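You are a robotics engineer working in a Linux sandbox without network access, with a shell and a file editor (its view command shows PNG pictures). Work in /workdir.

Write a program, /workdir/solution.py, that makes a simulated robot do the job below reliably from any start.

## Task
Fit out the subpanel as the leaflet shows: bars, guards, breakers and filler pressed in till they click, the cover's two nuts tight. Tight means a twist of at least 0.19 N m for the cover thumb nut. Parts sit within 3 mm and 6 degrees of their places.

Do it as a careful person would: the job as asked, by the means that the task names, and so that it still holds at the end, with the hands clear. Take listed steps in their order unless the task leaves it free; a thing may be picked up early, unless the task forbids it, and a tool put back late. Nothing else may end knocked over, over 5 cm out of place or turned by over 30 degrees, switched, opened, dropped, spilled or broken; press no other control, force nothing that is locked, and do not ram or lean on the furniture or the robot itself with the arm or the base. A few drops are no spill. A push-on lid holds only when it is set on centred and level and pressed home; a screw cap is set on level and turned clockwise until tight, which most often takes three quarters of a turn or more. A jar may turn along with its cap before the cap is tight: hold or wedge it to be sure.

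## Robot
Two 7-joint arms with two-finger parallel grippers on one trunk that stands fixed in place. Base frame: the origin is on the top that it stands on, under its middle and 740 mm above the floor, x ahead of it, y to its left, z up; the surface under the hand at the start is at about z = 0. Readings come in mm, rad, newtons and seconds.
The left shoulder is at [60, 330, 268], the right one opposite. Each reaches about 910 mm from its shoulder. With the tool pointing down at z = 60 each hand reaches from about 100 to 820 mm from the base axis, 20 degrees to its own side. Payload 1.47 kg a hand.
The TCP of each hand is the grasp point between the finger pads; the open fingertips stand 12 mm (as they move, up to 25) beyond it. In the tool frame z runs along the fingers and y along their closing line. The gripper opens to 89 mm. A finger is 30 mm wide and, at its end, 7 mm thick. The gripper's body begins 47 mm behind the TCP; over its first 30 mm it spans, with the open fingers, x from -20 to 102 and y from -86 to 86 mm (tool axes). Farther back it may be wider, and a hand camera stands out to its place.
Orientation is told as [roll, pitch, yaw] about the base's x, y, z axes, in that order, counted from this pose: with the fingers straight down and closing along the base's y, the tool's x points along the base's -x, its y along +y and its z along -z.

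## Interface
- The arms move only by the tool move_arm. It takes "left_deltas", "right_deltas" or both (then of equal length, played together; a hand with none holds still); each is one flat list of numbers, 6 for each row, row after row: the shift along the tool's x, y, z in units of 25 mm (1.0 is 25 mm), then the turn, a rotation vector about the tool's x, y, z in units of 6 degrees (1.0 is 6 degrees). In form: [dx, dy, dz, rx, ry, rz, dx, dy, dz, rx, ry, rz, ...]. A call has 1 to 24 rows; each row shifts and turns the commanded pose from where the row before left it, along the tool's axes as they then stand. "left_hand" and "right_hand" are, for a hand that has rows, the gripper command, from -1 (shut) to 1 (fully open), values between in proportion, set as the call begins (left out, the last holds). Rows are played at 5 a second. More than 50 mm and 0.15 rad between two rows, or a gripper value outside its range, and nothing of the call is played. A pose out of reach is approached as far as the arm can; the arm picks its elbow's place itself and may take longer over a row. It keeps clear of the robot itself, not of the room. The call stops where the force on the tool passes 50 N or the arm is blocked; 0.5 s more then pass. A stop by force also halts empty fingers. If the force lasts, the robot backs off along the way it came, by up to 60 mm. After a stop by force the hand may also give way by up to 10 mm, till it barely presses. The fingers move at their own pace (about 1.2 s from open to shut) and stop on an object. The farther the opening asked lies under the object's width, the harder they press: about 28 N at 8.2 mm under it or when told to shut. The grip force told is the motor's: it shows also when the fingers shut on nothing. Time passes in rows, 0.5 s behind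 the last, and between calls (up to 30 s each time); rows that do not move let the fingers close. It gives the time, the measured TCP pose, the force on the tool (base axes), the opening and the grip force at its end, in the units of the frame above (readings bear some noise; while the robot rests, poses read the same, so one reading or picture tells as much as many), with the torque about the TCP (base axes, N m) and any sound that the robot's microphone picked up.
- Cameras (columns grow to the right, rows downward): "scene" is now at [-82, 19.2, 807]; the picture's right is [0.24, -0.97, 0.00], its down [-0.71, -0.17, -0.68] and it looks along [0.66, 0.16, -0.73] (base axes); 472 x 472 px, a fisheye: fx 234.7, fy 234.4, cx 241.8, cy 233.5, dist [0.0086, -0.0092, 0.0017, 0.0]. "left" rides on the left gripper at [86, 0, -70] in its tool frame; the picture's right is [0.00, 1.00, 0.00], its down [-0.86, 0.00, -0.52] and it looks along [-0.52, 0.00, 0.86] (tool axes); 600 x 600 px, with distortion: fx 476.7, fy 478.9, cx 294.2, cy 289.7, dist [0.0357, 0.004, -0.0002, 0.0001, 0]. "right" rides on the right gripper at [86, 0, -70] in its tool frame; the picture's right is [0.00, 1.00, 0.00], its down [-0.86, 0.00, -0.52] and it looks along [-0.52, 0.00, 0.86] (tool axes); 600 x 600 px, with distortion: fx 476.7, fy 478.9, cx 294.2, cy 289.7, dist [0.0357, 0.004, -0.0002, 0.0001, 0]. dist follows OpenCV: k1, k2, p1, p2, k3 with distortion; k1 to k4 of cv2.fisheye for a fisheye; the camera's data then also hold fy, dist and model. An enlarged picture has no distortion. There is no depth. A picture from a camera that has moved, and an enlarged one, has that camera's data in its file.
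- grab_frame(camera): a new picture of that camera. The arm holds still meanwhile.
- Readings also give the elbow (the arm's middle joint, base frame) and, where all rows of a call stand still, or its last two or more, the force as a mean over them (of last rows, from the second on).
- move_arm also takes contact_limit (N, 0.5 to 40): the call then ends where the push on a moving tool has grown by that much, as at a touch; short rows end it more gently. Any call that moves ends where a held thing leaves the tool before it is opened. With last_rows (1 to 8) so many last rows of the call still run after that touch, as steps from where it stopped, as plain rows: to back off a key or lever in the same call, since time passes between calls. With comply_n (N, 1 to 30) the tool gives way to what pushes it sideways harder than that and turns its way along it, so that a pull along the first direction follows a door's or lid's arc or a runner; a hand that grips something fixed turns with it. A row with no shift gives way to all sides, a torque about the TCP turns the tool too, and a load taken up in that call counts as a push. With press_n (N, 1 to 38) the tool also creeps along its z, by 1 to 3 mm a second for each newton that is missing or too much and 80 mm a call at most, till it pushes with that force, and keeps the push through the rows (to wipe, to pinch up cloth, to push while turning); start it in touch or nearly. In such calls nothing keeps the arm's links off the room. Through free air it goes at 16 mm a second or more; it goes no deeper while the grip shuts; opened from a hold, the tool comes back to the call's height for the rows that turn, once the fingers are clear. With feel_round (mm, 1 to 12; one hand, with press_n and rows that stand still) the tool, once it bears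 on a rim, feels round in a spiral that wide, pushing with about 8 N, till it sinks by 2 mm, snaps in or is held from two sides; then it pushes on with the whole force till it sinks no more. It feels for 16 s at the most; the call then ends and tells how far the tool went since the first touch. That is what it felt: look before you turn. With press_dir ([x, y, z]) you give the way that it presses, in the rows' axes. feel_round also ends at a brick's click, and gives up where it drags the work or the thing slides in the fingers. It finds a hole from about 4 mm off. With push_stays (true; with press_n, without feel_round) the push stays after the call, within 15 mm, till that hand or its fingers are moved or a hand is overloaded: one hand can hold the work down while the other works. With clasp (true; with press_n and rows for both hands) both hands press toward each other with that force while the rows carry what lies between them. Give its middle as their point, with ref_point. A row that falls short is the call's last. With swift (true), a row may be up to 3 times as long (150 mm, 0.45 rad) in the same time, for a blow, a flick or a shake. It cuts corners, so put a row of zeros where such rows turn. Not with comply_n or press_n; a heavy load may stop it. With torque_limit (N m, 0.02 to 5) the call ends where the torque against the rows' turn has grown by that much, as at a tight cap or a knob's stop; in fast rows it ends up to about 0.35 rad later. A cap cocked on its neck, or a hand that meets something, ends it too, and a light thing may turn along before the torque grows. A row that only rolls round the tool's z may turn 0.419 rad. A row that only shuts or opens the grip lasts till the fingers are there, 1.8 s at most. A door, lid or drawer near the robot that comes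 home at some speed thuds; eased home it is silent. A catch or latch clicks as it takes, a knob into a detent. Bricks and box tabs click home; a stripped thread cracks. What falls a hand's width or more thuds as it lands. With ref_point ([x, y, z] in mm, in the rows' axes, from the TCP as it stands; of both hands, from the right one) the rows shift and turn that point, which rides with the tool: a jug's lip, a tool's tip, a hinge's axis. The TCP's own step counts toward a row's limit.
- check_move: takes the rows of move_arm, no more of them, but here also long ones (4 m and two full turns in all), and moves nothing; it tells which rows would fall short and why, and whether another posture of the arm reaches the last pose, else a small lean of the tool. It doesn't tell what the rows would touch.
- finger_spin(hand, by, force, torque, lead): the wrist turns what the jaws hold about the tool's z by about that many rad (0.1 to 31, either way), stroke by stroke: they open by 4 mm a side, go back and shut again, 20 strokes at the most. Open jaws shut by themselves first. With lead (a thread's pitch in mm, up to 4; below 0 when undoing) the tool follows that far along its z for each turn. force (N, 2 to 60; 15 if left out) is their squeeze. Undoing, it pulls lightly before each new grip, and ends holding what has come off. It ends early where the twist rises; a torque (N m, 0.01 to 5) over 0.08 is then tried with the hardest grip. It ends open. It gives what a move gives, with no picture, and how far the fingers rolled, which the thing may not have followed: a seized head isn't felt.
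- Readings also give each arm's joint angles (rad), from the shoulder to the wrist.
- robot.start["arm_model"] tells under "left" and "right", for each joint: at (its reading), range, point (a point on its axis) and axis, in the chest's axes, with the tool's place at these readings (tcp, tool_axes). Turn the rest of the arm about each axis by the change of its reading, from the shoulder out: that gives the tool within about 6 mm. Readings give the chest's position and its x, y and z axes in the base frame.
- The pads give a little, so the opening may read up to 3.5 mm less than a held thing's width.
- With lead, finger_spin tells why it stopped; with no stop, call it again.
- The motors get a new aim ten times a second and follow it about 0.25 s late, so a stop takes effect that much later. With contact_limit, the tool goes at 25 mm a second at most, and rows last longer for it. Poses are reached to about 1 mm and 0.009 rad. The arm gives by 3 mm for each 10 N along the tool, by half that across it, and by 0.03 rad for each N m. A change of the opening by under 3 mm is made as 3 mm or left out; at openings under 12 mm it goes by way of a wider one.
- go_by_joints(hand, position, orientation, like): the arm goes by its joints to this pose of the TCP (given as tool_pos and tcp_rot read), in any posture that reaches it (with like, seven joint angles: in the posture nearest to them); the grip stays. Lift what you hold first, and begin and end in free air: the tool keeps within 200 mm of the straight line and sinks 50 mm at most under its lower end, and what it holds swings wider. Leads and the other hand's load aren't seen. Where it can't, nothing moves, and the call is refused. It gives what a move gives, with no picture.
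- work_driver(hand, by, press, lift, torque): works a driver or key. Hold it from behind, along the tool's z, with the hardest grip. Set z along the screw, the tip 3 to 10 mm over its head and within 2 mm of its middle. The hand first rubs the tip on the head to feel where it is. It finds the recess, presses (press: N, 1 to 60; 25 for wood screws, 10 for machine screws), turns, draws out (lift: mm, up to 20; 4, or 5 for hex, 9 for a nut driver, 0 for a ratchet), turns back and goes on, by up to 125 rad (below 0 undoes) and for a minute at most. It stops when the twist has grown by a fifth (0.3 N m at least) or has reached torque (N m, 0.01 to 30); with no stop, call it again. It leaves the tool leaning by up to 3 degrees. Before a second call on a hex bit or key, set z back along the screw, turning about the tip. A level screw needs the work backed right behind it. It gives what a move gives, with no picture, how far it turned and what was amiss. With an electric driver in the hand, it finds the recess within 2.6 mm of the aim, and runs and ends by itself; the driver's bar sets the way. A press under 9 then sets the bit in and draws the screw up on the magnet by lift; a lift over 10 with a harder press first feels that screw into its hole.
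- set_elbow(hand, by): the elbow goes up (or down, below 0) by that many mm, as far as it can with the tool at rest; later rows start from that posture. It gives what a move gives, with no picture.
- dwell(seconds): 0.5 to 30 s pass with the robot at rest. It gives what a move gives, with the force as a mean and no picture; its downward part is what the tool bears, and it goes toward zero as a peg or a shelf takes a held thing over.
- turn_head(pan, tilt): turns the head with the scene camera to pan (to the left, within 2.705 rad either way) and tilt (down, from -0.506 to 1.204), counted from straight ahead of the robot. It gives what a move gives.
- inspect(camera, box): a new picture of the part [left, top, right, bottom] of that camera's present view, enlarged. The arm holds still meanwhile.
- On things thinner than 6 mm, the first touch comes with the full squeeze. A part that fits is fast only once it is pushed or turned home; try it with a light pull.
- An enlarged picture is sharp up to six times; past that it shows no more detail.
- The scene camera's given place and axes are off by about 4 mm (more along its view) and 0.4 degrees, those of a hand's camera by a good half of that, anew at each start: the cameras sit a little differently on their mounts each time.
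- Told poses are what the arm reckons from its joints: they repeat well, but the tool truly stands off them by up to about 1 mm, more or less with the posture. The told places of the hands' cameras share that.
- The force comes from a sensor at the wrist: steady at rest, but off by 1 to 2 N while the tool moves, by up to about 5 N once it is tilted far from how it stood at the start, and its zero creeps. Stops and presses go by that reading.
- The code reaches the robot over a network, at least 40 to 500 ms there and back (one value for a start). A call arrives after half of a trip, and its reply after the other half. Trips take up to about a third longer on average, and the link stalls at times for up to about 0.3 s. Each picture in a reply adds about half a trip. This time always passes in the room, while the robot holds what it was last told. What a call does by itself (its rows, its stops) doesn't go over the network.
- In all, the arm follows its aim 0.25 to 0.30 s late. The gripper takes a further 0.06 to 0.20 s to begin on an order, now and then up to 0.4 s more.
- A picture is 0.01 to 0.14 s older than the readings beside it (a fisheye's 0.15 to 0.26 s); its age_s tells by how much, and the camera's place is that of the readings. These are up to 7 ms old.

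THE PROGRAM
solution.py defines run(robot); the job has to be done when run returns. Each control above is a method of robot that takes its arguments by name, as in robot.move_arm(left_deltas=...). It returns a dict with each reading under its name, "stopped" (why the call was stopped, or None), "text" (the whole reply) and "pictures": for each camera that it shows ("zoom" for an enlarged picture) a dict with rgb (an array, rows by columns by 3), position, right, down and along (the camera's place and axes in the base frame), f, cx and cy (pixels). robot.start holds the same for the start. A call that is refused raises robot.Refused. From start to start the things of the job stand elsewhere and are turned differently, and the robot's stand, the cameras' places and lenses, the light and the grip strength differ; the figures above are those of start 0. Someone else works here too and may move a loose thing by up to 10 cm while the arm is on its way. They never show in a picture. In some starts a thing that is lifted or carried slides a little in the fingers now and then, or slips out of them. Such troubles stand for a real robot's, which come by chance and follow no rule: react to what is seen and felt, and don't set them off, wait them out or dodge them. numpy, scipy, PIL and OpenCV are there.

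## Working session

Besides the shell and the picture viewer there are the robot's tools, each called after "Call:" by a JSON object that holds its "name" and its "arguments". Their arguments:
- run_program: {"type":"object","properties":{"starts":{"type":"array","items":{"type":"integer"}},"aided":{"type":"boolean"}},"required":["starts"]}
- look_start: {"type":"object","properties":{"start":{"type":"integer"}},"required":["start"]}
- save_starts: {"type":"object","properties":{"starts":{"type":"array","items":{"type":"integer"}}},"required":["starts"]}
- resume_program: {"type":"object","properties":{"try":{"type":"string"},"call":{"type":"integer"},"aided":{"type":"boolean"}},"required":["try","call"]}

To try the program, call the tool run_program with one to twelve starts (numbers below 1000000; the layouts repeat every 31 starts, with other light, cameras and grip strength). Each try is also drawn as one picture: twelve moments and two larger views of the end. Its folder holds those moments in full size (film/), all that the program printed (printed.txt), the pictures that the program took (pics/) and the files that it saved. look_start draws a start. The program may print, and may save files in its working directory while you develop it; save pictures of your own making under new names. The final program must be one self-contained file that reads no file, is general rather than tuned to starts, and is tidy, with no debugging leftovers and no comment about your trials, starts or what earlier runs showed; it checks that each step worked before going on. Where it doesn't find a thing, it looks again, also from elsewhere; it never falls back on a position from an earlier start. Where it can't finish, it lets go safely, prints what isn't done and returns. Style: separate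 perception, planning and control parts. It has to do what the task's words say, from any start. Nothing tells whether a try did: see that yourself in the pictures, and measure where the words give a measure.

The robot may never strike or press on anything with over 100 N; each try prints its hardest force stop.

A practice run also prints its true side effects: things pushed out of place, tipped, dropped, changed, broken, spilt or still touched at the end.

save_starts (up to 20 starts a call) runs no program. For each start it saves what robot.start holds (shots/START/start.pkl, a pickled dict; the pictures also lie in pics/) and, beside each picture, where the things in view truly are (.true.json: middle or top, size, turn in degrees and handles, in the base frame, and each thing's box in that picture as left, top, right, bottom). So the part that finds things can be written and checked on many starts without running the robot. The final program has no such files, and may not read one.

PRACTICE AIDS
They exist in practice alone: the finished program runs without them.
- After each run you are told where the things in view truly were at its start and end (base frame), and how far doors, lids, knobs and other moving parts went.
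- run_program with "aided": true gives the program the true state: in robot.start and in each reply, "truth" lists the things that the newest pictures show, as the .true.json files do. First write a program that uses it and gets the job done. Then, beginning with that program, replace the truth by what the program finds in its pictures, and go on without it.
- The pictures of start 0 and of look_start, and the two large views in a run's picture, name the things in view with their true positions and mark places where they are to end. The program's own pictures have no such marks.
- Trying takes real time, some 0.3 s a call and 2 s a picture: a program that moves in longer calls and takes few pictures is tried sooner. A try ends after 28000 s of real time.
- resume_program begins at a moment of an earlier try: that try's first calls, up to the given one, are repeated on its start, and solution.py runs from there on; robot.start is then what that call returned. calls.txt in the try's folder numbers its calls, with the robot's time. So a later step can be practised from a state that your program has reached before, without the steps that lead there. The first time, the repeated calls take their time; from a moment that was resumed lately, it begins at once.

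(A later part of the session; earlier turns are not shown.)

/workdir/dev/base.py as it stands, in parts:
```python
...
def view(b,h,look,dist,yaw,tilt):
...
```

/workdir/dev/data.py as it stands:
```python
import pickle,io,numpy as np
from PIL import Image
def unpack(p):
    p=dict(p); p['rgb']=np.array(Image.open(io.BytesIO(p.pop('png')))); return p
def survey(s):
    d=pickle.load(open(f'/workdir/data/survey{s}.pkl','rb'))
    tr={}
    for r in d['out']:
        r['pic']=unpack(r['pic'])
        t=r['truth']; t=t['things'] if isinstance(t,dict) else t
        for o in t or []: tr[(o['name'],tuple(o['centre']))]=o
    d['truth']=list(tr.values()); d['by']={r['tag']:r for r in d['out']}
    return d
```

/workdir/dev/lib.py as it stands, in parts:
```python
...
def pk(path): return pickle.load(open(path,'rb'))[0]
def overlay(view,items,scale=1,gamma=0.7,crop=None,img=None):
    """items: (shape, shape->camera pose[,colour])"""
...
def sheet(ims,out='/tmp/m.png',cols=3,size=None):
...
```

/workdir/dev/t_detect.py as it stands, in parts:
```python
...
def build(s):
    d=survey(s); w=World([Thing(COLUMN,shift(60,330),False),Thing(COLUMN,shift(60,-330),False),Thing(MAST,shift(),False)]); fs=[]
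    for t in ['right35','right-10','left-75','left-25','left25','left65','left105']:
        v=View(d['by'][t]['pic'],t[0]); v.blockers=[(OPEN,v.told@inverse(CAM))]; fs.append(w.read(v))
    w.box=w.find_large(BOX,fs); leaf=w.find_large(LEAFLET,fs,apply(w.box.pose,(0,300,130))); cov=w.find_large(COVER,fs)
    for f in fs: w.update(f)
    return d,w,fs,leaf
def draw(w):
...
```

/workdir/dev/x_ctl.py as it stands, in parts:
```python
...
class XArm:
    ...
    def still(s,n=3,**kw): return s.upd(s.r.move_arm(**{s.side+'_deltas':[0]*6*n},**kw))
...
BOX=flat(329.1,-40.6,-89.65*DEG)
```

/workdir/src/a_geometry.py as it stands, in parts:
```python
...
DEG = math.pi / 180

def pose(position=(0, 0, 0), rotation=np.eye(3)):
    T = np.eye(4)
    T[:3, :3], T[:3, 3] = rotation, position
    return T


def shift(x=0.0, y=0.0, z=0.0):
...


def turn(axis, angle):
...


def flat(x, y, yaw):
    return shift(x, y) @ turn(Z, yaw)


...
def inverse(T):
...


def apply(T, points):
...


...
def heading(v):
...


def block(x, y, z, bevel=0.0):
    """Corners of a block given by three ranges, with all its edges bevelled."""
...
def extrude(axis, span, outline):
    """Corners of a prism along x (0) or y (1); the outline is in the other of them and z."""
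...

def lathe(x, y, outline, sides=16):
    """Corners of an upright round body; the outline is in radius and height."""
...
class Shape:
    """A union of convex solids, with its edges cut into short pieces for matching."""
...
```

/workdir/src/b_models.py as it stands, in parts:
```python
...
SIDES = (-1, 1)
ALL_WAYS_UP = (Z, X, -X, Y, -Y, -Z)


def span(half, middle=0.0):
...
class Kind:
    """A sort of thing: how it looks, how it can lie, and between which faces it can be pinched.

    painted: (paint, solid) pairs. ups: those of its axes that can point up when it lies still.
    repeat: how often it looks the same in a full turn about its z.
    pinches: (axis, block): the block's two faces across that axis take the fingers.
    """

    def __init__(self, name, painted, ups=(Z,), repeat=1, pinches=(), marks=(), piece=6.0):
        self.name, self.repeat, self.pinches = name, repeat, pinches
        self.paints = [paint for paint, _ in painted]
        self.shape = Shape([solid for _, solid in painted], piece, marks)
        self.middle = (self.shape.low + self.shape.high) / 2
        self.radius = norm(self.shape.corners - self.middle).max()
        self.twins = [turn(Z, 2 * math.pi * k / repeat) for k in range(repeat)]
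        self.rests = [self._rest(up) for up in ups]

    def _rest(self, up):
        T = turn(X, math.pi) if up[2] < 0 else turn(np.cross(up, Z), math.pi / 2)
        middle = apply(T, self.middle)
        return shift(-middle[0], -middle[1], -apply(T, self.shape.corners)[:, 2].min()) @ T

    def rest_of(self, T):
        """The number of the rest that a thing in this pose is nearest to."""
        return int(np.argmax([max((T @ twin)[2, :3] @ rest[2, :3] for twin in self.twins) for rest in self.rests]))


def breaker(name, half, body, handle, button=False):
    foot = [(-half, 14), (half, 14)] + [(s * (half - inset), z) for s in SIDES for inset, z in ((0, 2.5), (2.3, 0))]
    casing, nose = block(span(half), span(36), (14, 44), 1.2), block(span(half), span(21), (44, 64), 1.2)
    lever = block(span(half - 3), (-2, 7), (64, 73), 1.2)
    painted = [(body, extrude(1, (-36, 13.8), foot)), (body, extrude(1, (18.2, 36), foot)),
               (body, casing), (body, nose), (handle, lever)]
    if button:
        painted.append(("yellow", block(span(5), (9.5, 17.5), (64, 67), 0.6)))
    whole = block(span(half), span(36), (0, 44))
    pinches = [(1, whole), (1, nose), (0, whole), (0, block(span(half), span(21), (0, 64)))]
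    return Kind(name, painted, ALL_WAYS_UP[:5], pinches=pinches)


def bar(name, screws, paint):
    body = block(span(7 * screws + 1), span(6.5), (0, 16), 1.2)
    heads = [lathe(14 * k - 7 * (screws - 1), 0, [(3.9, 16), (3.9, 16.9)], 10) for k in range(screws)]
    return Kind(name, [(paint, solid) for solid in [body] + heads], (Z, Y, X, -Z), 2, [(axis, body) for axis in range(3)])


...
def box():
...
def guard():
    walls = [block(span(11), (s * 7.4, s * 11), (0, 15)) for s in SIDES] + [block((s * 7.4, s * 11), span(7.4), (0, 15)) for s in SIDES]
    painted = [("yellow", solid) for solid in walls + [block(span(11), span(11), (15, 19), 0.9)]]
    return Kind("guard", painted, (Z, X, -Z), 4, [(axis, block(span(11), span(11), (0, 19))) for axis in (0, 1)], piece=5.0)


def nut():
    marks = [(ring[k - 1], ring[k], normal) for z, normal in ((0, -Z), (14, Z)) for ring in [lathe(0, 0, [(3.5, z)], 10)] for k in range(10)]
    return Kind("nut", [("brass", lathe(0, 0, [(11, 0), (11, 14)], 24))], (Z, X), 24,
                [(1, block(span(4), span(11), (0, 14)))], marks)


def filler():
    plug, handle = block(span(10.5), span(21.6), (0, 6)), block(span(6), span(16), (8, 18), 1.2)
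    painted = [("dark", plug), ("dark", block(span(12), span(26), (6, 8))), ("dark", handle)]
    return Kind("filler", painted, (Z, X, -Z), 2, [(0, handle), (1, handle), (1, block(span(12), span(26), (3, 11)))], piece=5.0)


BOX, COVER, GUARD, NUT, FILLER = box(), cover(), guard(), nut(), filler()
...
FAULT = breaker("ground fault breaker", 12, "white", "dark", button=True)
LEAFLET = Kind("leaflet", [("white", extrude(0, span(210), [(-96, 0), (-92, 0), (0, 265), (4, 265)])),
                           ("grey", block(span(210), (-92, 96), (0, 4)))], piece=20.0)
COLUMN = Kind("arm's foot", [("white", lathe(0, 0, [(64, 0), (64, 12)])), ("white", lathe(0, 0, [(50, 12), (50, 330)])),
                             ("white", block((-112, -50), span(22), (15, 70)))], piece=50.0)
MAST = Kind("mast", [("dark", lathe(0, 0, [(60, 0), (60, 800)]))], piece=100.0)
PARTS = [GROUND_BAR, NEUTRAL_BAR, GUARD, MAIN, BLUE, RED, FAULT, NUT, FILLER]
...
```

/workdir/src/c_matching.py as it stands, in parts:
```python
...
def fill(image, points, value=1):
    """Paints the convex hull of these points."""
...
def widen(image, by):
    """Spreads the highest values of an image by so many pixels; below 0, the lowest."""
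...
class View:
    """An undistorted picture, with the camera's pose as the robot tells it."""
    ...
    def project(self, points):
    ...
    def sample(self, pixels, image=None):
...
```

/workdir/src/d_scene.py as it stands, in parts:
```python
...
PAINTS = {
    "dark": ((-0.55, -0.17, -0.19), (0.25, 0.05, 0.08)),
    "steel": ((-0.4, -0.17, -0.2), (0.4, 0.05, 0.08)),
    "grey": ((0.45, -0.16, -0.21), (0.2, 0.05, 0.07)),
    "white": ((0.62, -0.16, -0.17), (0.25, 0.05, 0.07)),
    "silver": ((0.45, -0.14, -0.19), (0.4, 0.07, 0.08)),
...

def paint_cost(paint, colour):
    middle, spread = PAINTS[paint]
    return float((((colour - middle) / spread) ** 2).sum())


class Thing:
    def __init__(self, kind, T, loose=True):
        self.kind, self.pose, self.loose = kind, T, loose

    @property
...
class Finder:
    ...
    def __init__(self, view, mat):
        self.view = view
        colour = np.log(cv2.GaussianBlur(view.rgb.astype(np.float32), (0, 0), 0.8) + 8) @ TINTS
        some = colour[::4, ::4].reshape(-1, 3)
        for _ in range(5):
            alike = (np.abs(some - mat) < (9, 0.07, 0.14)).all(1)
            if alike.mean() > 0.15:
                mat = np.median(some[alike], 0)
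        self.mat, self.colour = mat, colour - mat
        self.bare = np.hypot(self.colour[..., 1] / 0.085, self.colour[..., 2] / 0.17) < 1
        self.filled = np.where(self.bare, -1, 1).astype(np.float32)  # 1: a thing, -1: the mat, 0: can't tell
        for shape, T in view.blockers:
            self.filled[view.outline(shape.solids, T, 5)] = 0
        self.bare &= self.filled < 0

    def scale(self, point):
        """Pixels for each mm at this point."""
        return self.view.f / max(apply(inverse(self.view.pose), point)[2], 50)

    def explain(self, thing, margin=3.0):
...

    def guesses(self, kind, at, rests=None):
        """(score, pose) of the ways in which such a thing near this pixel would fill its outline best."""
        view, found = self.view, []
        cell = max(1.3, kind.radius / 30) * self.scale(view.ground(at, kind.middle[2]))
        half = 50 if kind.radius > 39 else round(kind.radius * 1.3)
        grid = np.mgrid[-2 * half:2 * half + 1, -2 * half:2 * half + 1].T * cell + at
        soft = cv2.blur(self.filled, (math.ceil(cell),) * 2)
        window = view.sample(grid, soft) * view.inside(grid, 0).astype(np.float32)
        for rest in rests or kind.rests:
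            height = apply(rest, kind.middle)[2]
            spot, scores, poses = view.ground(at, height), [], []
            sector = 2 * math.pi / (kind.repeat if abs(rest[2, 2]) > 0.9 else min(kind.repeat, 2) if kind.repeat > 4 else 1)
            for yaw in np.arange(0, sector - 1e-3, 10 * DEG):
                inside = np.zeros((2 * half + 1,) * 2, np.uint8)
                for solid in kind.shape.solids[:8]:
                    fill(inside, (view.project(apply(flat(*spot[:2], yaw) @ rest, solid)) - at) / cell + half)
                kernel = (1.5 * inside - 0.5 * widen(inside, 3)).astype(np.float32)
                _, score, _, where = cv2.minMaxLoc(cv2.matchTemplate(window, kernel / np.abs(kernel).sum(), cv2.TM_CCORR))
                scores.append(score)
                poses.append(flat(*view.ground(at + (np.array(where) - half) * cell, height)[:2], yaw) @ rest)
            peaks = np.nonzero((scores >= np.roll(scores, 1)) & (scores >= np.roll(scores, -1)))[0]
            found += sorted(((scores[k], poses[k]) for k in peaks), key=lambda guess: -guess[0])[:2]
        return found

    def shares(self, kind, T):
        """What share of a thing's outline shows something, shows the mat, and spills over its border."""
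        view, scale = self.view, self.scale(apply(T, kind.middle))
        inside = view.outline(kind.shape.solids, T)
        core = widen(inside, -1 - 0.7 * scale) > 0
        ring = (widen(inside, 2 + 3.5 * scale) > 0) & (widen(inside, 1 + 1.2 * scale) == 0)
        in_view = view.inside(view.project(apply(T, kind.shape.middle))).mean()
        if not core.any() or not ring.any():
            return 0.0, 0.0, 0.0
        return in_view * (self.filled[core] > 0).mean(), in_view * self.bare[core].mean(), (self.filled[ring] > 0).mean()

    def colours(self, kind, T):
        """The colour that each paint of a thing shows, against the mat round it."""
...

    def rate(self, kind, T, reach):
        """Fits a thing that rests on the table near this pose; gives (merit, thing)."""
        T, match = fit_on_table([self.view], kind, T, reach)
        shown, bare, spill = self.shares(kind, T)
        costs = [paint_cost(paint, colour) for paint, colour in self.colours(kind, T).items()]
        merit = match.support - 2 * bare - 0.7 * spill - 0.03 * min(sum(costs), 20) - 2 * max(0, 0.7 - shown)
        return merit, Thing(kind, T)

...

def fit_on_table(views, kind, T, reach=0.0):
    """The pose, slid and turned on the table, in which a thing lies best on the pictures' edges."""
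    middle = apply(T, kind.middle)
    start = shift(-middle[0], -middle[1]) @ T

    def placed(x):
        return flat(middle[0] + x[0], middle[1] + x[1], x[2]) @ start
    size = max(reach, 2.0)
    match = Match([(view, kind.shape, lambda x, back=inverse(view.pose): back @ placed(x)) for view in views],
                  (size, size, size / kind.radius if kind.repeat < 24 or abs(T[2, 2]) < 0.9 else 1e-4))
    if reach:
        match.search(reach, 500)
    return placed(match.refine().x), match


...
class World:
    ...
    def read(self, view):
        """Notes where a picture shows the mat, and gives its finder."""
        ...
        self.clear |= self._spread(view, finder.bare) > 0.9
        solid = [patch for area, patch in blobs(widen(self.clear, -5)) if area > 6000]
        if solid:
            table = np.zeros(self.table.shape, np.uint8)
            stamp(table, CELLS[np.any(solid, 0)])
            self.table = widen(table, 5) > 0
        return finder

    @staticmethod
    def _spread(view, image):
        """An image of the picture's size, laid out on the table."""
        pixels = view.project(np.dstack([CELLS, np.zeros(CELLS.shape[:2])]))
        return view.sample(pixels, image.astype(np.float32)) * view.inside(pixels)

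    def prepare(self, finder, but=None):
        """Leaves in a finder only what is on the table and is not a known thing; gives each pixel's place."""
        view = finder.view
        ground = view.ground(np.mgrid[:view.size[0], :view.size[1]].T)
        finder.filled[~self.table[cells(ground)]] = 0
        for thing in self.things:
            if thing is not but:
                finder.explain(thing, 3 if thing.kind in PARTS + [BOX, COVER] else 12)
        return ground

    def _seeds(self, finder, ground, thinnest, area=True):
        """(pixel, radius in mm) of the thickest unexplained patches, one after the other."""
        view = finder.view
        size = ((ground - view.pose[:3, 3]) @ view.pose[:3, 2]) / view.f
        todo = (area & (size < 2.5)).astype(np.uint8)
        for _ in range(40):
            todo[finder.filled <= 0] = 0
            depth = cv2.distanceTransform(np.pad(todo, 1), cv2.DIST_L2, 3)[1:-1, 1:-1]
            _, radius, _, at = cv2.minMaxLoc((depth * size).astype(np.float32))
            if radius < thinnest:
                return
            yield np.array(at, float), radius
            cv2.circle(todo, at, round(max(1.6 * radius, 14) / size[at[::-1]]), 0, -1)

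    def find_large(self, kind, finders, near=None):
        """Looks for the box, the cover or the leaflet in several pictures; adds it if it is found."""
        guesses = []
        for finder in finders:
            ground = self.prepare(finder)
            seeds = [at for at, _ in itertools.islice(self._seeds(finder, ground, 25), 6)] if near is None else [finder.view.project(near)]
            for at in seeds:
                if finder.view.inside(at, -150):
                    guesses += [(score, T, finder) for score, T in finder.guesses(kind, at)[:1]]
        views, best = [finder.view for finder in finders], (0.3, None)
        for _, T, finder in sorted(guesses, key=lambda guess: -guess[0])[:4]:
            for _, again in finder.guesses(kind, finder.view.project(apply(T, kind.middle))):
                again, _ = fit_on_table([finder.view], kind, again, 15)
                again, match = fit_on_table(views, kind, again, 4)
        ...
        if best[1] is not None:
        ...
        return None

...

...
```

```bash
cd /workdir; export OMP_NUM_THREADS=1 OPENBLAS_NUM_THREADS=1; cat > /tmp/a9.py <<'E'
import sys; sys.path.insert(0,'/workdir/dev')
from t_detect import *
import cProfile,pstats
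pr=cProfile.Profile(); pr.enable(); d,w,fs,leaf=build(2); pr.disable()
pstats.Stats(pr).sort_stats('cumtime').print_stats(22)
ims=[overlay(f.view,[(t.kind.shape,inverse(f.view.pose)@t.pose) for t in w.things if t.kind is not BOX]) for f in fs[:5]]
sheet(ims+[draw(w)],cols=3,size=560)
E
python3 /tmp/a9.py | cut -c1-130 | tail -28
```

```text
   Ordered by: cumulative time
   List reduced from 657 to 22 due to restriction <22>

   ncalls  tottime  percall  cumtime  percall filename:lineno(function)
        1    0.003    0.003  132.090  132.090 /workdir/dev/t_detect.py:7(build)
        7    0.021    0.003  107.117   15.302 /workdir/src/d_scene.py:245(update)
       49    0.024    0.000  105.517    2.153 /workdir/src/d_scene.py:119(identify)
      408    5.122    0.013   98.872    0.242 /workdir/src/d_scene.py:64(guesses)
    46616   71.073    0.002   71.073    0.002 {matchTemplate}
        3    0.005    0.002   24.217    8.072 /workdir/src/d_scene.py:221(find_large)
      253    0.012    0.000   22.303    0.088 /workdir/src/d_scene.py:133(fit_on_table)
      253    2.182    0.009   12.850    0.051 /workdir/src/c_matching.py:134(search)
     1012    0.055    0.000   11.979    0.012 /workdir/src/c_matching.py:127(_measure)
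     1492    0.177    0.000   11.502    0.008 /workdir/src/c_matching.py:72(__init__)
   172278    9.810    0.000    9.810    0.000 {method 'reduce' of 'numpy.ufunc' objects}
      253    0.165    0.001    9.419    0.037 /workdir/src/c_matching.py:157(refine)
      213    0.005    0.000    7.838    0.037 /workdir/src/d_scene.py:111(rate)
    50530    0.178    0.000    7.592    0.000 /workdir/src/c_matching.py:12(widen)
     2984    3.995    0.001    7.501    0.003 /workdir/src/a_geometry.py:135(hides)
     1492    0.111    0.000    7.136    0.005 /workdir/src/a_geometry.py:147(visible)
    48298    6.758    0.000    6.758    0.000 {dilate}
   305985    0.773    0.000    6.596    0.000 /workdir/src/a_geometry.py:31(flat)
      892    1.268    0.001    6.014    0.007 /workdir/src/d_scene.py:99(colours)
   261746    0.307    0.000    5.725    0.000 /workdir/src/c_matching.py:36(project)
    29802    0.023    0.000    5.656    0.000 {method 'max' of 'numpy.ndarray' objects}
```

View /tmp/m.png

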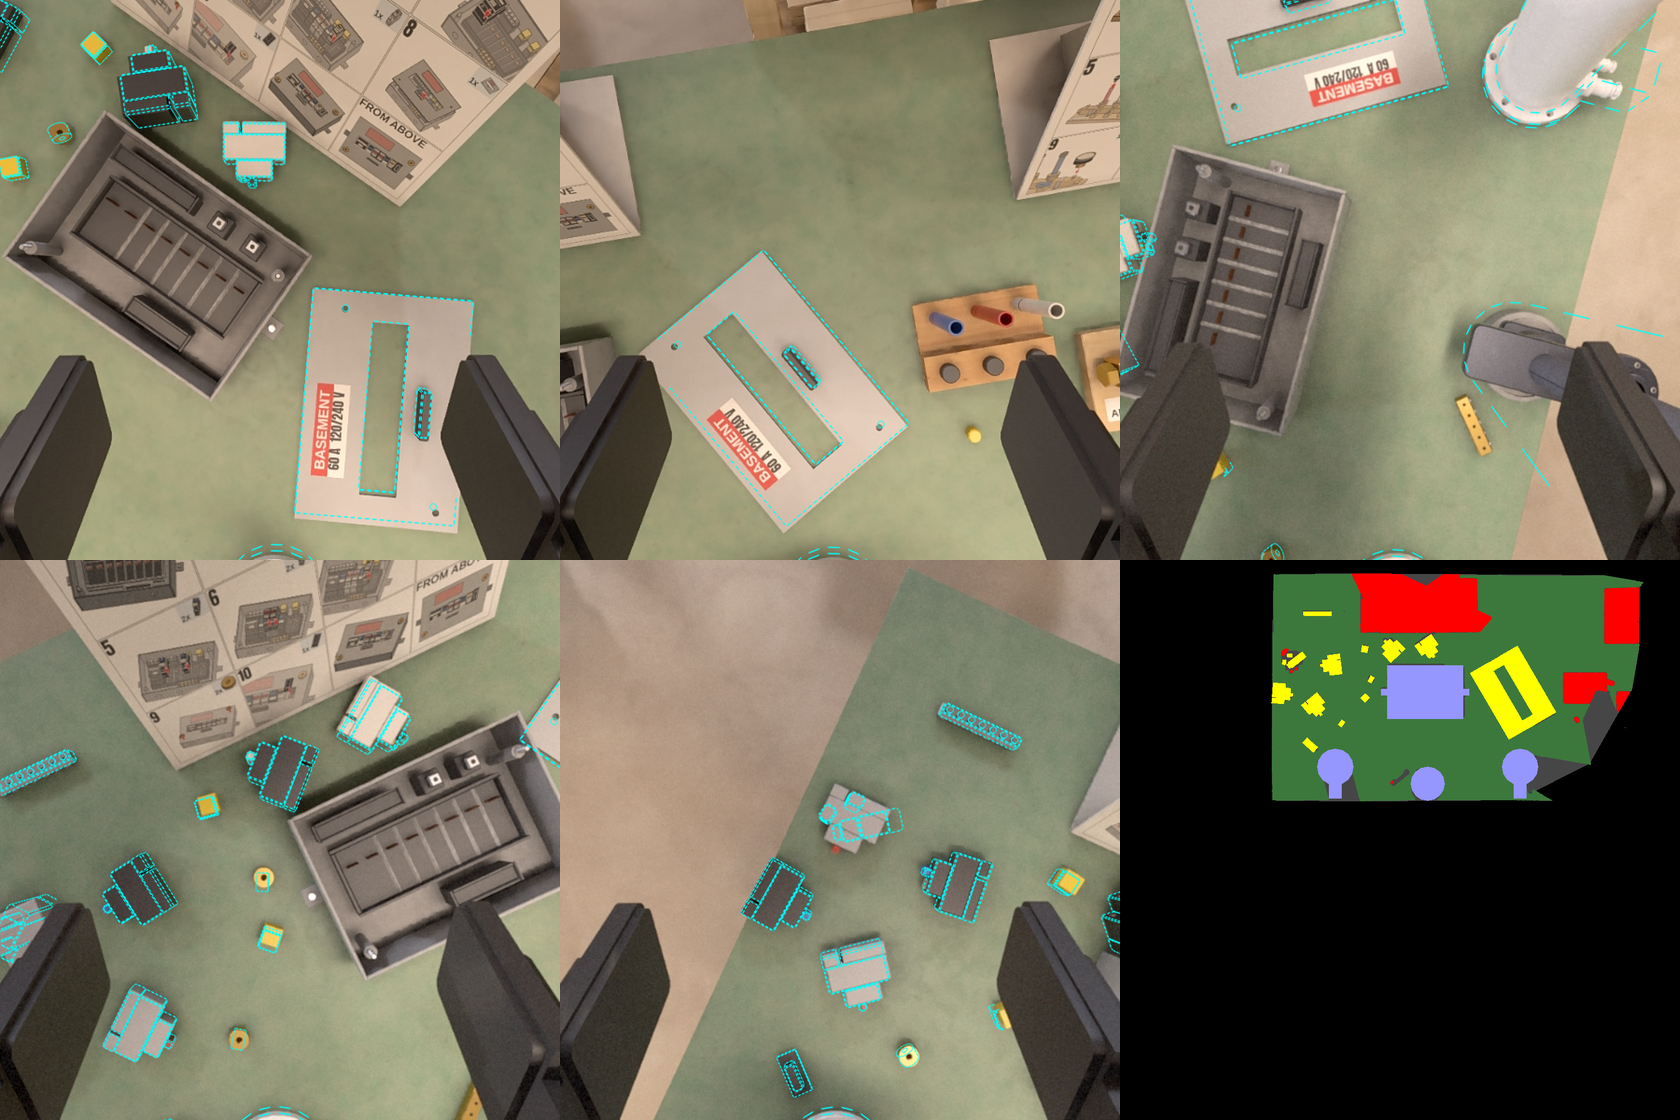

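```bash
cd /workdir; export OMP_NUM_THREADS=1 OPENBLAS_NUM_THREADS=1; cat dev/dimfit.py; cat > /tmp/a10.py <<'E'
import sys; sys.path.insert(0,'/workdir/dev')
from t_detect import *
d=survey(3); ims=[]
L=Shape([extrude(0,span(210),[(-96,0),(-92,0),(0,265),(4,265)]),block(span(210),(-92,96),(0,4))],20)
M=Shape([lathe(0,0,[(55,0),(55,40)]),extrude(1,span(28),[(55,40),(-40,40),(-40,400),(30,400)])],20)
T=flat(634,-23,-90*DEG)
for t in('right35','right-10','left-25','left25','left-75'):
    v=View(d['by'][t]['pic']); ims.append(overlay(v,[(L,inverse(v.pose)@T),(M,inverse(v.pose))]))
v=View(pk('runs/011_start3/own0_-1.pkl')); ims.append(overlay(v,[(M,inverse(v.pose))]))
sheet(ims,cols=3,size=560)
E
python3 /tmp/a10.py
```

```text
from lib import *
from scipy.spatial import cKDTree
def dimfit(make,dims,groups,poses,free,blurs=(0.8,0.5,0.3,0.2,0.15,0.1),dsig=1.0,fixed=(),tie=None):
    """groups: list of lists of views; poses: shape->camera per group; free: 6 spreads per group"""
    names=[k for k in dims if k not in fixed]; d0=dict(dims); dims=dict(dims); poses=list(poses); G=len(groups); nd=len(names); acc=np.zeros((G,6))
    for blur in blurs:
        S=make(dims); tree=None; D=[]
        for k in names:
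            S2=make(dict(dims,**{k:dims[k]+0.01})); j=cKDTree(S2.middle).query(S.middle)[1]; dd=(S2.middle[j]-S.middle)*100; dd[norm(dd)>10]=0; D.append(dd)
        D=np.array(D); E=[]
        for g,vs in enumerate(groups):
            for v in vs:
                T=poses[g]; e=Edges(v,S,T,4*blur+1)
                if not len(e.at): continue
                J3=np.stack([e.moved(T@pose(a*0.01))*100 for a in np.eye(3)],1)
                J=np.zeros((len(e.at),nd+6*G)); J[:,:nd]=np.einsum('knc,nc->nk',D[:,e.index],J3)
                for i,a in enumerate(np.eye(6)*1e-4): J[:,nd+6*g+i]=e.moved(T@nudge(a))*1e4
                E.append((e,J))
        pr=np.concatenate([np.full(nd,dsig),np.tile(free,G)]); cur=np.concatenate([[dims[k]-d0[k] for k in names],acc.ravel()])
        step=np.zeros(len(pr))
        for _ in range(10):
            N=np.diag(1/pr**2); b=-cur/pr**2
            for e,J in E:
                like=e.likeness(J@step,blur); like*=(e.weight/(like.sum(1)+0.1)/(0.1**2+e.pixel**2)*0.1)[:,None]
                N+=J.T@(J*like.sum(1)[:,None]); b=b+J.T@(like*e.offset).sum(1)
            step=np.linalg.solve(N,b)
        for i,k in enumerate(names): dims[k]+=step[i]
        for g in range(G): poses[g]=poses[g]@nudge(step[nd+6*g:nd+6*g+6]); acc[g]+=step[nd+6*g:nd+6*g+6]
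        sup=sum(e.weight@e.likeness(J@step,0.15).max(1) for e,J in E)/sum(e.weight.sum() for e,J in E)
    sd=np.sqrt(np.diag(np.linalg.inv(N)))
    print('support %.2f'%sup,' '.join(f'{k}={dims[k]:.2f}({sd[i]:.2f})' for i,k in enumerate(names)))
    return dims,poses,acc
```

View /tmp/m.png

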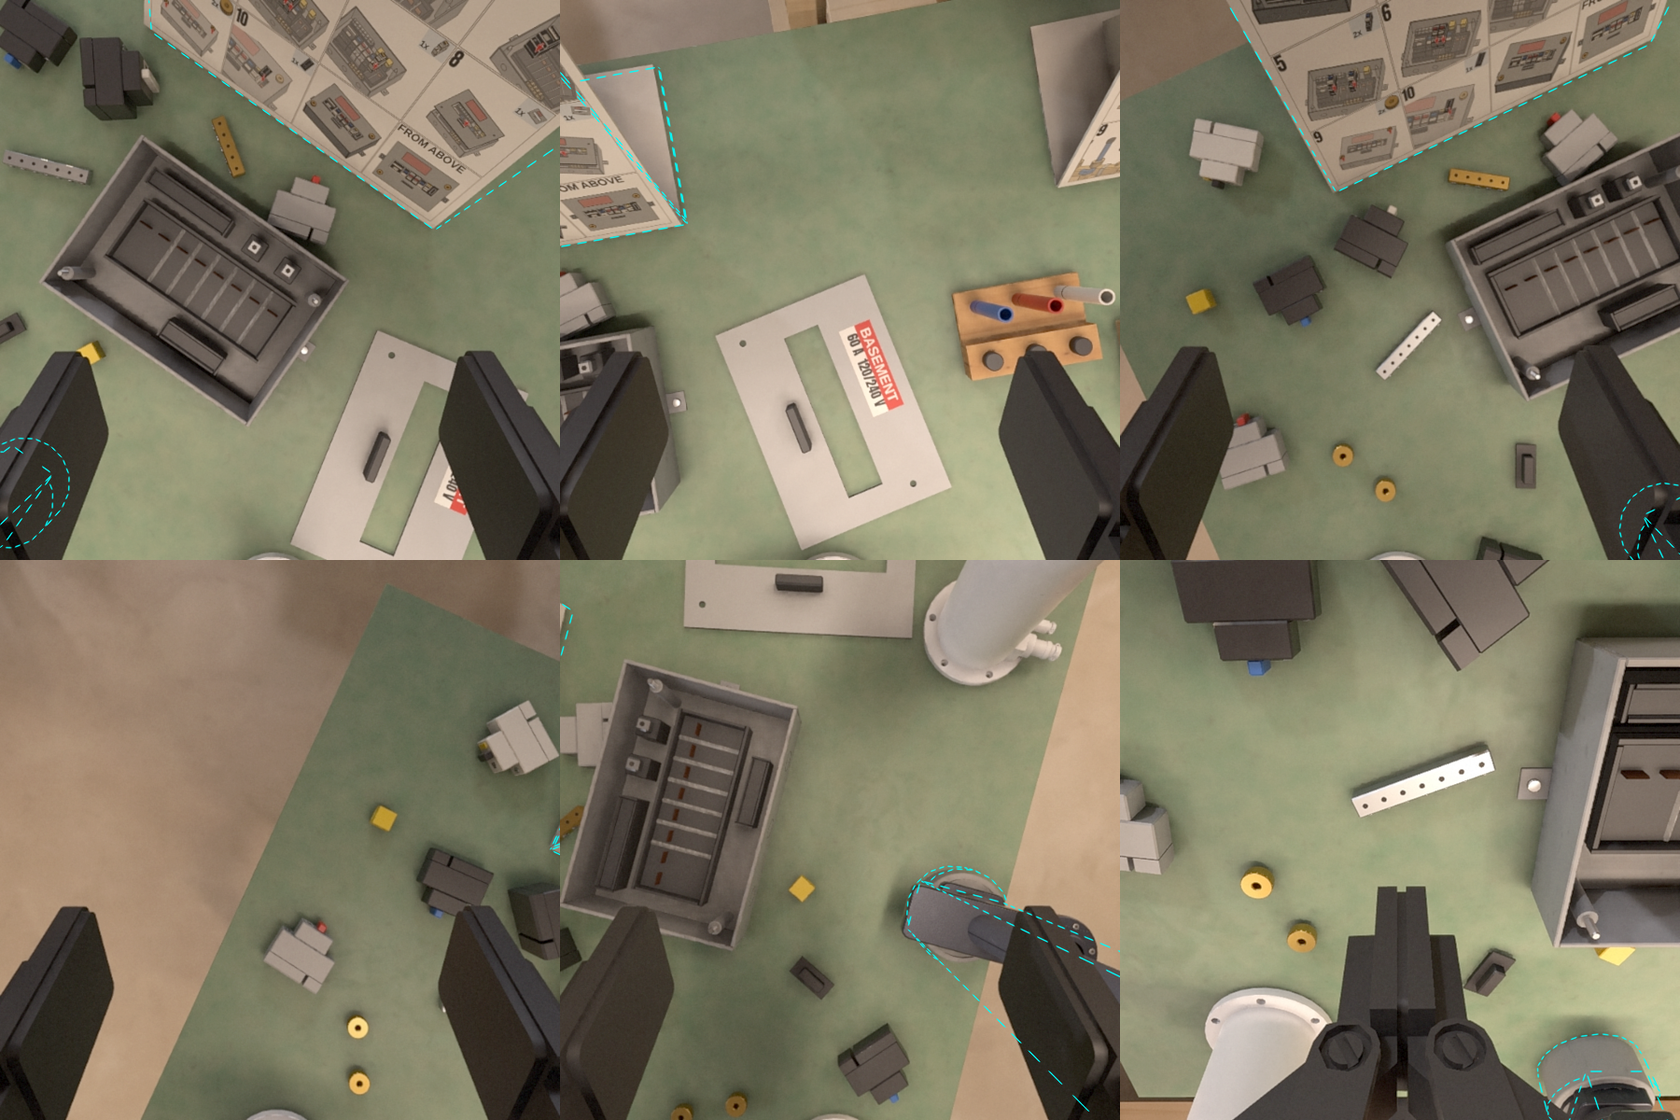

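```bash
cd /workdir; export OMP_NUM_THREADS=1 OPENBLAS_NUM_THREADS=1; cat > /tmp/a11.py <<'E'
import sys; sys.path.insert(0,'/workdir/dev')
from t_detect import *
d=survey(3); ims=[]
vs=[View(d['by'][t]['pic']) for t in('right35','right-10','left-25')]
T=flat(634,-23,-90*DEG)
for top in(-40,-30,-20,-10,0,10):
    k=Kind('l',[('white',extrude(0,span(210),[(-96,0),(-93,0),(top,265),(top+3,265)]))],piece=20.)
    T2,m=fit_on_table(vs,k,T,8); print(top,m.support,T2[:2,3])
p=d['by']['zoom']['pic']; print(p.keys(),p['position'])
v=View(d['by']['left-75']['pic'])
M=Shape([lathe(0,0,[(51,0),(51,50)]),block((-70,45),span(24),(50,130),5),lathe(-60,0,[(20,130),(20,800)])],20)
ims=[overlay(v,[(M,inverse(v.pose))],scale=3,crop=(340,280,600,540))]
v=View(survey(17)['by']['right35']['pic']); ims.append(overlay(v,[(M,inverse(v.pose))]))
v=View(survey(17)['by']['left-75']['pic']); ims.append(overlay(v,[(M,inverse(v.pose))],scale=3,crop=(340,280,600,540)))
sheet(ims,cols=3,size=500)
E
python3 /tmp/a11.py
```

```text
-40 0.36534570733164345 [634.68 -19.86]
-30 0.38561966637939993 [634.7  -20.08]
-20 0.38776639776669847 [634.69 -23.23]
-10 0.41374349984662684 [634.68 -20.79]
0 0.4323190626495812 [634.73 -21.55]
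10 0.4457064399835895 [634.72 -21.06]
dict_keys(['position', 'right', 'down', 'along', 'f', 'cx', 'cy', 'age_s', 'rgb']) [-89.9  21.7 797.2]
```

View /tmp/m.png

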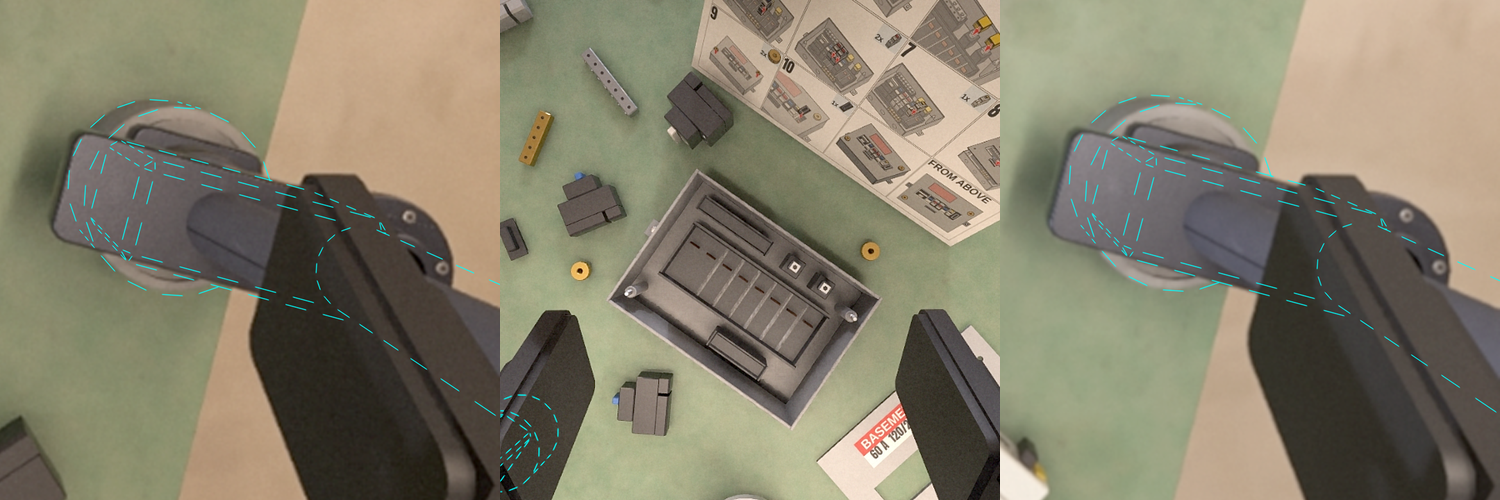

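```bash
cd /workdir; python3 - <<'E'
p='src/b_models.py'; s=open(p).read()
s=s.replace("[(-96, 0), (-92, 0), (0, 265), (4, 265)]","[(-96, 0), (-93, 0), (10, 265), (13, 265)]").replace('block(span(210), (-92, 96), (0, 4))','block(span(210), (-92, 96), (0, 3))')
s=s.replace('''MAST = Kind("mast", [("dark", lathe(0, 0, [(60, 0), (60, 800)]))], piece=100.0)''','''MAST = Kind("mast", [("grey", lathe(0, 0, [(51, 0), (51, 50)])), ("dark", block((-70, 78), span(27), (50, 130))),
                     ("dark", np.vstack([lathe(-5, 0, [(24, 130)]), lathe(-85, 0, [(24, 850)])]))], piece=100.0)''')
s=s.replace('''    painted: (paint, solid) pairs. ups: those of its axes that can point up when it lies still.
''','''    painted: (paint, solid) pairs.
    ups: those of its axes that can point up when it lies still; so many of the first are the usual ones.
''')
s=s.replace("ups=(Z,), repeat=1,","ups=(Z,), usual=1, repeat=1,").replace("self.name, self.repeat, self.pinches = name, repeat, pinches","self.name, self.usual, self.repeat, self.pinches = name, usual, repeat, pinches")
s=s.replace("ALL_WAYS_UP = (Z, X, -X, Y, -Y, -Z)\n","").replace("ALL_WAYS_UP[:5], pinches=pinches","(Z, X, -X, Y, -Y), 3, 1, pinches")
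s=s.replace("(Z, Y, X, -Z), 2,","(Z, Y, X, -Z), 2, 2,").replace("(Z, X, -Z), 4,","(Z, X, -Z), 1, 4,").replace("(Z, X), 24,","(Z, X), 1, 24,").replace("(Z, X, -Z), 2, [(0, handle)","(Z, X, -Z), 1, 2, [(0, handle)")
open(p,'w').write(s)
p='src/d_scene.py'; s=open(p).read()
a=s.index('        self.filled = np.where(self.bare'); b=s.index('    def scale(')
s=s[:a]+'''        self.hidden = np.pad(np.zeros(np.subtract(self.bare.shape, 4), bool), 2, constant_values=True)
        for shape, T in view.blockers:
            self.hidden |= view.outline(shape.solids, T, 5)
        self.bare &= ~self.hidden
        self.filled = np.where(self.bare, -1, ~self.hidden).astype(np.float32)  # 1: a thing, -1: the mat, 0: can't tell

'''+s[b:]
a=s.index('    def guesses('); b=s.index('    def shares(')
s=s[:a]+'''    def guesses(self, kind, rest, at, yaws=None):
        """(score, pose) of the two ways in which a thing near this pixel would fill its outline best."""
        view, height = self.view, apply(rest, kind.middle)[2]
        spot = view.ground(at, height)
        cell = max(1.4, kind.radius / 24) * self.scale(spot)
        half = 48 if kind.radius > 25 else 24
        grid = np.mgrid[-half:half, -half:half].T * cell + at
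        window = view.sample(grid, cv2.blur(self.filled, (math.ceil(cell),) * 2)) * view.inside(grid, 0)
        spectrum = cv2.dft(window.astype(np.float32))
        if yaws is None:
            yaws = np.arange(0, 2 * math.pi / (kind.repeat if rest[2, 2] > 0.9 else 1) - 1e-3, 10 * DEG)
        solids, scores, poses, reach = kind.shape.solids[:8], [], [], round(0.45 * half)
        corners, ends = apply(rest, np.vstack(solids)), np.cumsum([len(solid) for solid in solids])[:-1]
        for yaw in yaws:
            inside = np.zeros(window.shape, np.uint8)
            for outline in np.split((view.project(apply(flat(*spot[:2], yaw), corners)) - at) / cell + half, ends):
                fill(inside, outline)
            kernel = (1.5 * inside - 0.5 * widen(inside, 3)).astype(np.float32)
            score = cv2.idft(cv2.mulSpectrums(spectrum, cv2.dft(kernel), 0, conjB=True), flags=cv2.DFT_SCALE | cv2.DFT_REAL_OUTPUT)
            _, best, _, where = cv2.minMaxLoc(np.roll(score, reach, (0, 1))[:2 * reach + 1, :2 * reach + 1])
            scores.append(best / max(np.abs(kernel).sum(), 1))
            poses.append(flat(*view.ground(at + (np.array(where) - reach) * cell, height)[:2], yaw) @ rest)
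        peaks = np.nonzero((scores >= np.roll(scores, 1)) & (scores >= np.roll(scores, -1)))[0]
        return sorted(((scores[k], poses[k]) for k in peaks), key=first, reverse=True)[:2]

'''+s[b:]
a=s.index('    def rate('); b=s.index('def fit_on_table')
s=s[:a]+'''    def discord(self, kind, T):
        """How badly the colours suit such a thing."""
        return min(20.0, sum(min(paint_cost(paint, colour), 14) for paint, colour in self.colours(kind, T).items()))

    def rate(self, kind, T, reach=4.0):
        """Fits a thing that rests on the table near this pose; gives (merit, thing)."""
        T, match = fit_on_table([self.view], kind, T, reach)
        shown, bare, spill = self.shares(kind, T)
        merit = match.support - 2 * bare - 0.7 * spill - 0.02 * self.discord(kind, T) - 2 * max(0, 0.7 - shown)
        return merit, Thing(kind, T, sharpness=self.scale(apply(T, kind.middle)))

    def identify(self, at, kinds, likely=(), most=6):
        """(merit, thing) for what lies at this pixel, or None. likely: (kind, rest number) pairs besides the usual."""
        around = tuple(slice(max(0, int(k) - 3), int(k) + 4) for k in at[::-1])
        near = widen(self.bare, 0)[tuple(slice(max(0, int(k) - 150), int(k) + 150) for k in at[::-1])]
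        colour = np.median(self.colour[around], (0, 1))
        kinds = [kind for kind in kinds if min(paint_cost(paint, colour, 0.2) for paint in kind.paints) < 20]
        ways = [(kind, number) for kind in kinds for number in range(len(kind.rests))]
        rated = []
        for odd in (False, True):
            guesses = [(score, kind, T) for kind, number in ways if odd == (number >= kind.usual and (kind, number) not in likely)
                       for score, T in self.guesses(kind, kind.rests[number], at) if score > 0.4]
            guesses = [(score - 0.01 * self.discord(kind, T), kind, T) for score, kind, T in sorted(guesses, key=first, reverse=True)[:4 * most]]
            guesses.sort(key=first, reverse=True)
            for score, kind, T in guesses[:most]:
                if score > guesses[0][0] - 0.15:
                    merit, thing = self.rate(kind, T)
                    rated.append((merit - 0.12 * odd, thing))
            if rated and max(map(first, rated)) > 0.3:
                break
        return max(rated, key=first, default=None)


'''.replace('''        near = widen(self.bare, 0)[tuple(slice(max(0, int(k) - 150), int(k) + 150) for k in at[::-1])]
''','')+s[b:]
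s=s.replace('''def paint_cost(paint, colour):
    middle, spread = PAINTS[paint]
    return float((((colour - middle) / spread) ** 2).sum())''','''def paint_cost(paint, colour, trust_in_light=1.0):
    middle, spread = PAINTS[paint]
    return float(((colour - middle) / spread) ** 2 @ (trust_in_light, 1, 1))


def first(entry):
    return entry[0]''')
s=s.replace('''    def __init__(self, kind, T, loose=True):
        self.kind, self.pose, self.loose = kind, T, loose
''','''    def __init__(self, kind, T, loose=True, sharpness=0.0):
        self.kind, self.pose, self.loose = kind, T, loose
        self.sharpness = sharpness  # pixels for each mm in the picture that gave its pose
''')
a=s.index('    def _seeds(')
s=s[:a]+'''    @staticmethod
    def _seeds(finder, ground, thinnest, area=True):
        """(pixel, radius in mm) of the thickest unexplained patches, one after the other."""
        view = finder.view
        size = ((ground - view.pose[:3, 3]) @ view.pose[:3, 2]) / view.f
        todo = (area & (size < 2.5)).astype(np.uint8)
        for _ in range(40):
            todo[finder.filled <= 0] = 0
            _, radius, _, at = cv2.minMaxLoc((cv2.distanceTransform(todo, cv2.DIST_L2, 3) * size).astype(np.float32))
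            if radius < thinnest:
                return
            yield np.array(at, float), radius
            cv2.circle(todo, at, round(max(1.6 * radius, 14) / size[at[::-1]]), 0, -1)

    def find_large(self, kind, finders, near=None):
        """Looks for the box, the cover or (near a given pose) the leaflet; adds it if it is found."""
        guesses, yaws = [], None if near is None else heading(near[:, 0]) + np.arange(-10, 11, 5) * DEG
        for finder in finders:
            seeds = [at for at, _ in itertools.islice(self._seeds(finder, self.prepare(finder), 25), 6)]
            for at in seeds if near is None else [finder.view.project(apply(near, kind.middle))]:
                if finder.view.inside(at, -200):
                    guesses += [(score, T, finder) for score, T in finder.guesses(kind, kind.rests[0], at, yaws)[:1]]
        rated = []
        for _, rough, finder in sorted(guesses, key=first, reverse=True)[:3]:
            for _, T in finder.guesses(kind, kind.rests[0], finder.view.project(apply(rough, kind.middle)), yaws):
                T, match = fit_on_table([finder.view], kind, fit_on_table([finder.view], kind, T, 20)[0], 4)
                _, bare, spill = finder.shares(kind, T)
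                rated.append((match.support - 2 * bare - 0.3 * spill, Thing(kind, T, loose=kind is COVER)))
        merit, thing = max(rated, key=first, default=(0, None))
        if merit < 0.15:
            return None
        self.things.append(thing)
        return thing

    def station(self, points):
        """Which points lie where this job's parts belong: beside the box and not at the next job."""
        return apply(inverse(self.box.pose), points)[..., 0] < 380

    def update(self, finder):
        """Forgets the things that a picture shows to be gone, and adds those that it shows anew."""
        view = finder.view
        for thing in [thing for thing in self.things if thing.loose]:
            shown, bare, _ = finder.shares(thing.kind, thing.pose)
            if bare > 0.3:
                self.things.remove(thing)
            elif shown > 0.7 and finder.scale(thing.middle) > 1.2 * thing.sharpness:
                T, match = fit_on_table([view], thing.kind, thing.pose, 5)
                if match.support > 0.35:
                    thing.pose, thing.sharpness = T, finder.scale(thing.middle)
        ground = self.prepare(finder)
        for at, radius in self._seeds(finder, ground, 4, self.station(ground)):
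            patch = cv2.circle(np.zeros(finder.bare.shape, np.uint8), at.astype(int), round(55 * finder.scale(view.ground(at))), 1, -1)
            labels = cv2.connectedComponents(patch & (finder.filled > 0))[1]
            cut_off = (widen(labels == labels[int(at[1]), int(at[0])], 2) & finder.hidden).any()
            found = None if cut_off or radius > 50 else finder.identify(at, PARTS)
            if found and found[0] > 0.1:
                self.things.append(found[1])
                finder.explain(found[1])
        shown = self._spread(view, ~finder.hidden) > 0.9
        self.strange[shown] = (widen(widen(self._spread(view, finder.filled) > 0.9, -2), 2) > 0)[shown]
'''
open(p,'w').write(s)
p='src/a_geometry.py'; s=open(p).read()
s=s.replace('''    return shift(x, y) @ turn(Z, yaw)''','''    c, s = math.cos(yaw), math.sin(yaw)
    return np.array([[c, -s, 0, x], [s, c, 0, y], [0, 0, 1, 0], [0, 0, 0, 1]])''')
open(p,'w').write(s)
p='dev/t_detect.py'; s=open(p).read()
s=s.replace("apply(w.box.pose,(0,300,130))","w.box.pose@shift(y=300)")
open(p,'w').write(s)
E
export OMP_NUM_THREADS=1 OPENBLAS_NUM_THREADS=1; time (python3 dev/t_detect.py $(seq 0 2 30) > /tmp/o0 & python3 dev/t_detect.py $(seq 1 2 30) >/tmp/o1; wait); cat /tmp/o0 /tmp/o1 | sort -n
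```

```text
0 20s box 331 461 -90.3 leaf 608 449 -93 MISS neutral bar [523. 906.   7.] BAD main breaker as main breaker [5.82 8.13 0.  ]
1 16s box 331 358 -90.2 leaf 623 369 -91
2 24s box 326 9 -90.0 leaf 632 39 -90 BAD neutral bar as neutral bar [3.29 4.28 1.45] BAD ground bar as nut [-15.81  17.62   4.  ]
3 23s box 328 -38 -90.1 leaf 636 -30 -89 BAD neutral bar as neutral bar [-3.86 10.04 -0.5 ]
4 17s box 279 413 -90.2 leaf 583 410 -90 BAD neutral bar as neutral bar [-6.13 -4.84 -0.5 ]
5 17s box 330 261 -90.1 leaf 635 281 -90
6 24s box 282 408 -89.9 leaf 575 404 -90 BAD blue-handled breaker as blue breaker [-0.13  0.56 -2.  ] BAD ground fault breaker as ground fault breaker [ 4.65 12.19  0.  ] EXTRA neutral bar [-112.31  398.84    8.45]
7 21s box 330 -37 -90.7 leaf 634 -24 -90 BAD lug guard as guard [ 1.48  7.79 -0.5 ] EXTRA nut [343.   143.39  11.  ]
8 16s box 330 62 -90.1 leaf 640 91 -90 BAD lug guard as guard [ 1.65  9.98 -0.5 ] BAD main breaker as main breaker [4.81 7.14 0.  ] MISS cover thumb nut [267. 283.   7.] BAD cover thumb nut as guard [-1.93  1.65  2.5 ]
9 25s box 327 356 -90.3 leaf 630 379 -90 MISS neutral bar [293. 671.   7.] BAD main breaker as blue breaker [  3.6    6.06 -13.  ] BAD cover thumb nut as nut [-4.28 -7.95  0.  ] MISS cover thumb nut [178. 285.   7.] EXTRA neutral bar [-63.41 508.43   8.45] EXTRA neutral bar [-63.43 405.56   8.45]
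10 20s box 332 357 -90.4 leaf 636 374 -90
11 24s box 325 262 -89.9 leaf 631 294 -90 BAD blue-handled breaker as blue breaker [ 5.88 -8.28  0.  ] BAD cover thumb nut as guard [-4.36 -3.01  2.5 ] BAD cover thumb nut as nut [-9.46 -7.62  0.  ] EXTRA neutral bar [-63.85 409.02   6.5 ] EXTRA neutral bar [-64.04 524.42   8.45]
12 17s box 330 259 -90.0 leaf 635 292 -90 MISS lug guard [216. 461.  10.] MISS main breaker [547. 569.  25.]
13 20s box 332 56 -90.0 leaf 639 87 -90 MISS cover thumb nut [296. 283.   7.]
14 16s box 330 160 -89.9 leaf 640 181 -90
15 17s box 280 413 -90.4 leaf 585 430 -90 MISS main breaker [369. 694.  25.] MISS red-handled breaker [491. 896.  12.]
16 17s box 329 60 -89.9 leaf 617 93 -92 MISS blue-handled breaker [438. 264.  12.] MISS cover thumb nut [478. 150.   7.]
17 18s box 330 -140 -90.1 leaf 637 -120 -90 BAD neutral bar as neutral bar [ 3.05  7.05 -0.5 ] BAD main breaker as blue breaker [  6.61  13.23 -13.  ] MISS cover thumb nut [231.  54.   7.]
18 25s box 333 -37 -89.8 leaf 631 -35 -89 BAD neutral bar as neutral bar [5.21 7.26 1.45] BAD main breaker as blue breaker [-19.22  10.38 -13.  ] MISS filler plate [218. 455.   9.] EXTRA neutral bar [-68.26 442.38   8.45]
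19 17s box 329 -139 -90.2 leaf 619 -94 -89
20 16s box 333 259 -90.1 leaf 639 282 -90
21 16s box 328 -139 -90.4 leaf 636 -119 -90 MISS neutral bar [278. 188.   7.] BAD lug guard as guard [ 0.13  7.67 -0.5 ] BAD cover thumb nut as nut [-7.27 -2.94  0.  ]
22 19s box 332 -141 -89.9 leaf 623 -166 -89 BAD ground bar as ground bar [-3.52 -1.81  1.45] MISS main breaker [620. 205.  25.] BAD cover thumb nut as nut [6.5  0.18 4.  ] EXTRA nut [ 188.88 -155.91   11.  ]
23 18s box 332 361 -90.0 leaf 637 379 -90 MISS main breaker [535. 654.  37.] BAD red-handled breaker as red breaker [2.72 7.33 0.  ]
24 21s box 333 62 -90.2 leaf 639 92 -91 BAD lug guard as guard [ 4.58  8.74 -0.5 ] BAD blue-handled breaker as blue breaker [0.16 7.17 0.  ] BAD lug guard as guard [ 0.67 -9.36 -0.5 ] MISS cover thumb nut [133. 411.   7.]
25 18s box 333 361 -90.2 leaf 639 376 -90 BAD neutral bar as neutral bar [2.88 1.4  1.45] BAD ground bar as ground bar [ 9.39  9.03 -0.5 ] BAD lug guard as guard [ 6.17  3.91 -0.5 ] BAD lug guard as guard [ 4.94  5.9  -0.5 ] MISS cover thumb nut [201. 521.   7.]
26 17s box 334 262 -90.0 leaf 634 283 -90 BAD subpanel cover as cover [6.17 3.87 0.  ]
27 17s box 328 258 -89.8 leaf 610 193 -88
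28 25s box 328 -143 -89.7 leaf 639 -128 -90 BAD main breaker as blue breaker [  9.22 -11.65 -13.  ] BAD blue-handled breaker as blue breaker [3.66 8.74 0.  ]
29 19s box 328 -142 -90.1 leaf 633 -123 -90 BAD neutral bar as neutral bar [-2.39  5.66  1.45] MISS cover thumb nut [248. 176.   7.]
30 18s box 332 14 -90.1 leaf 639 44 -91 BAD blue-handled breaker as blue breaker [ 4.15 11.43  0.  ]
real	5m12.585s
user	9m32.010s
sys	0m19.269s
```

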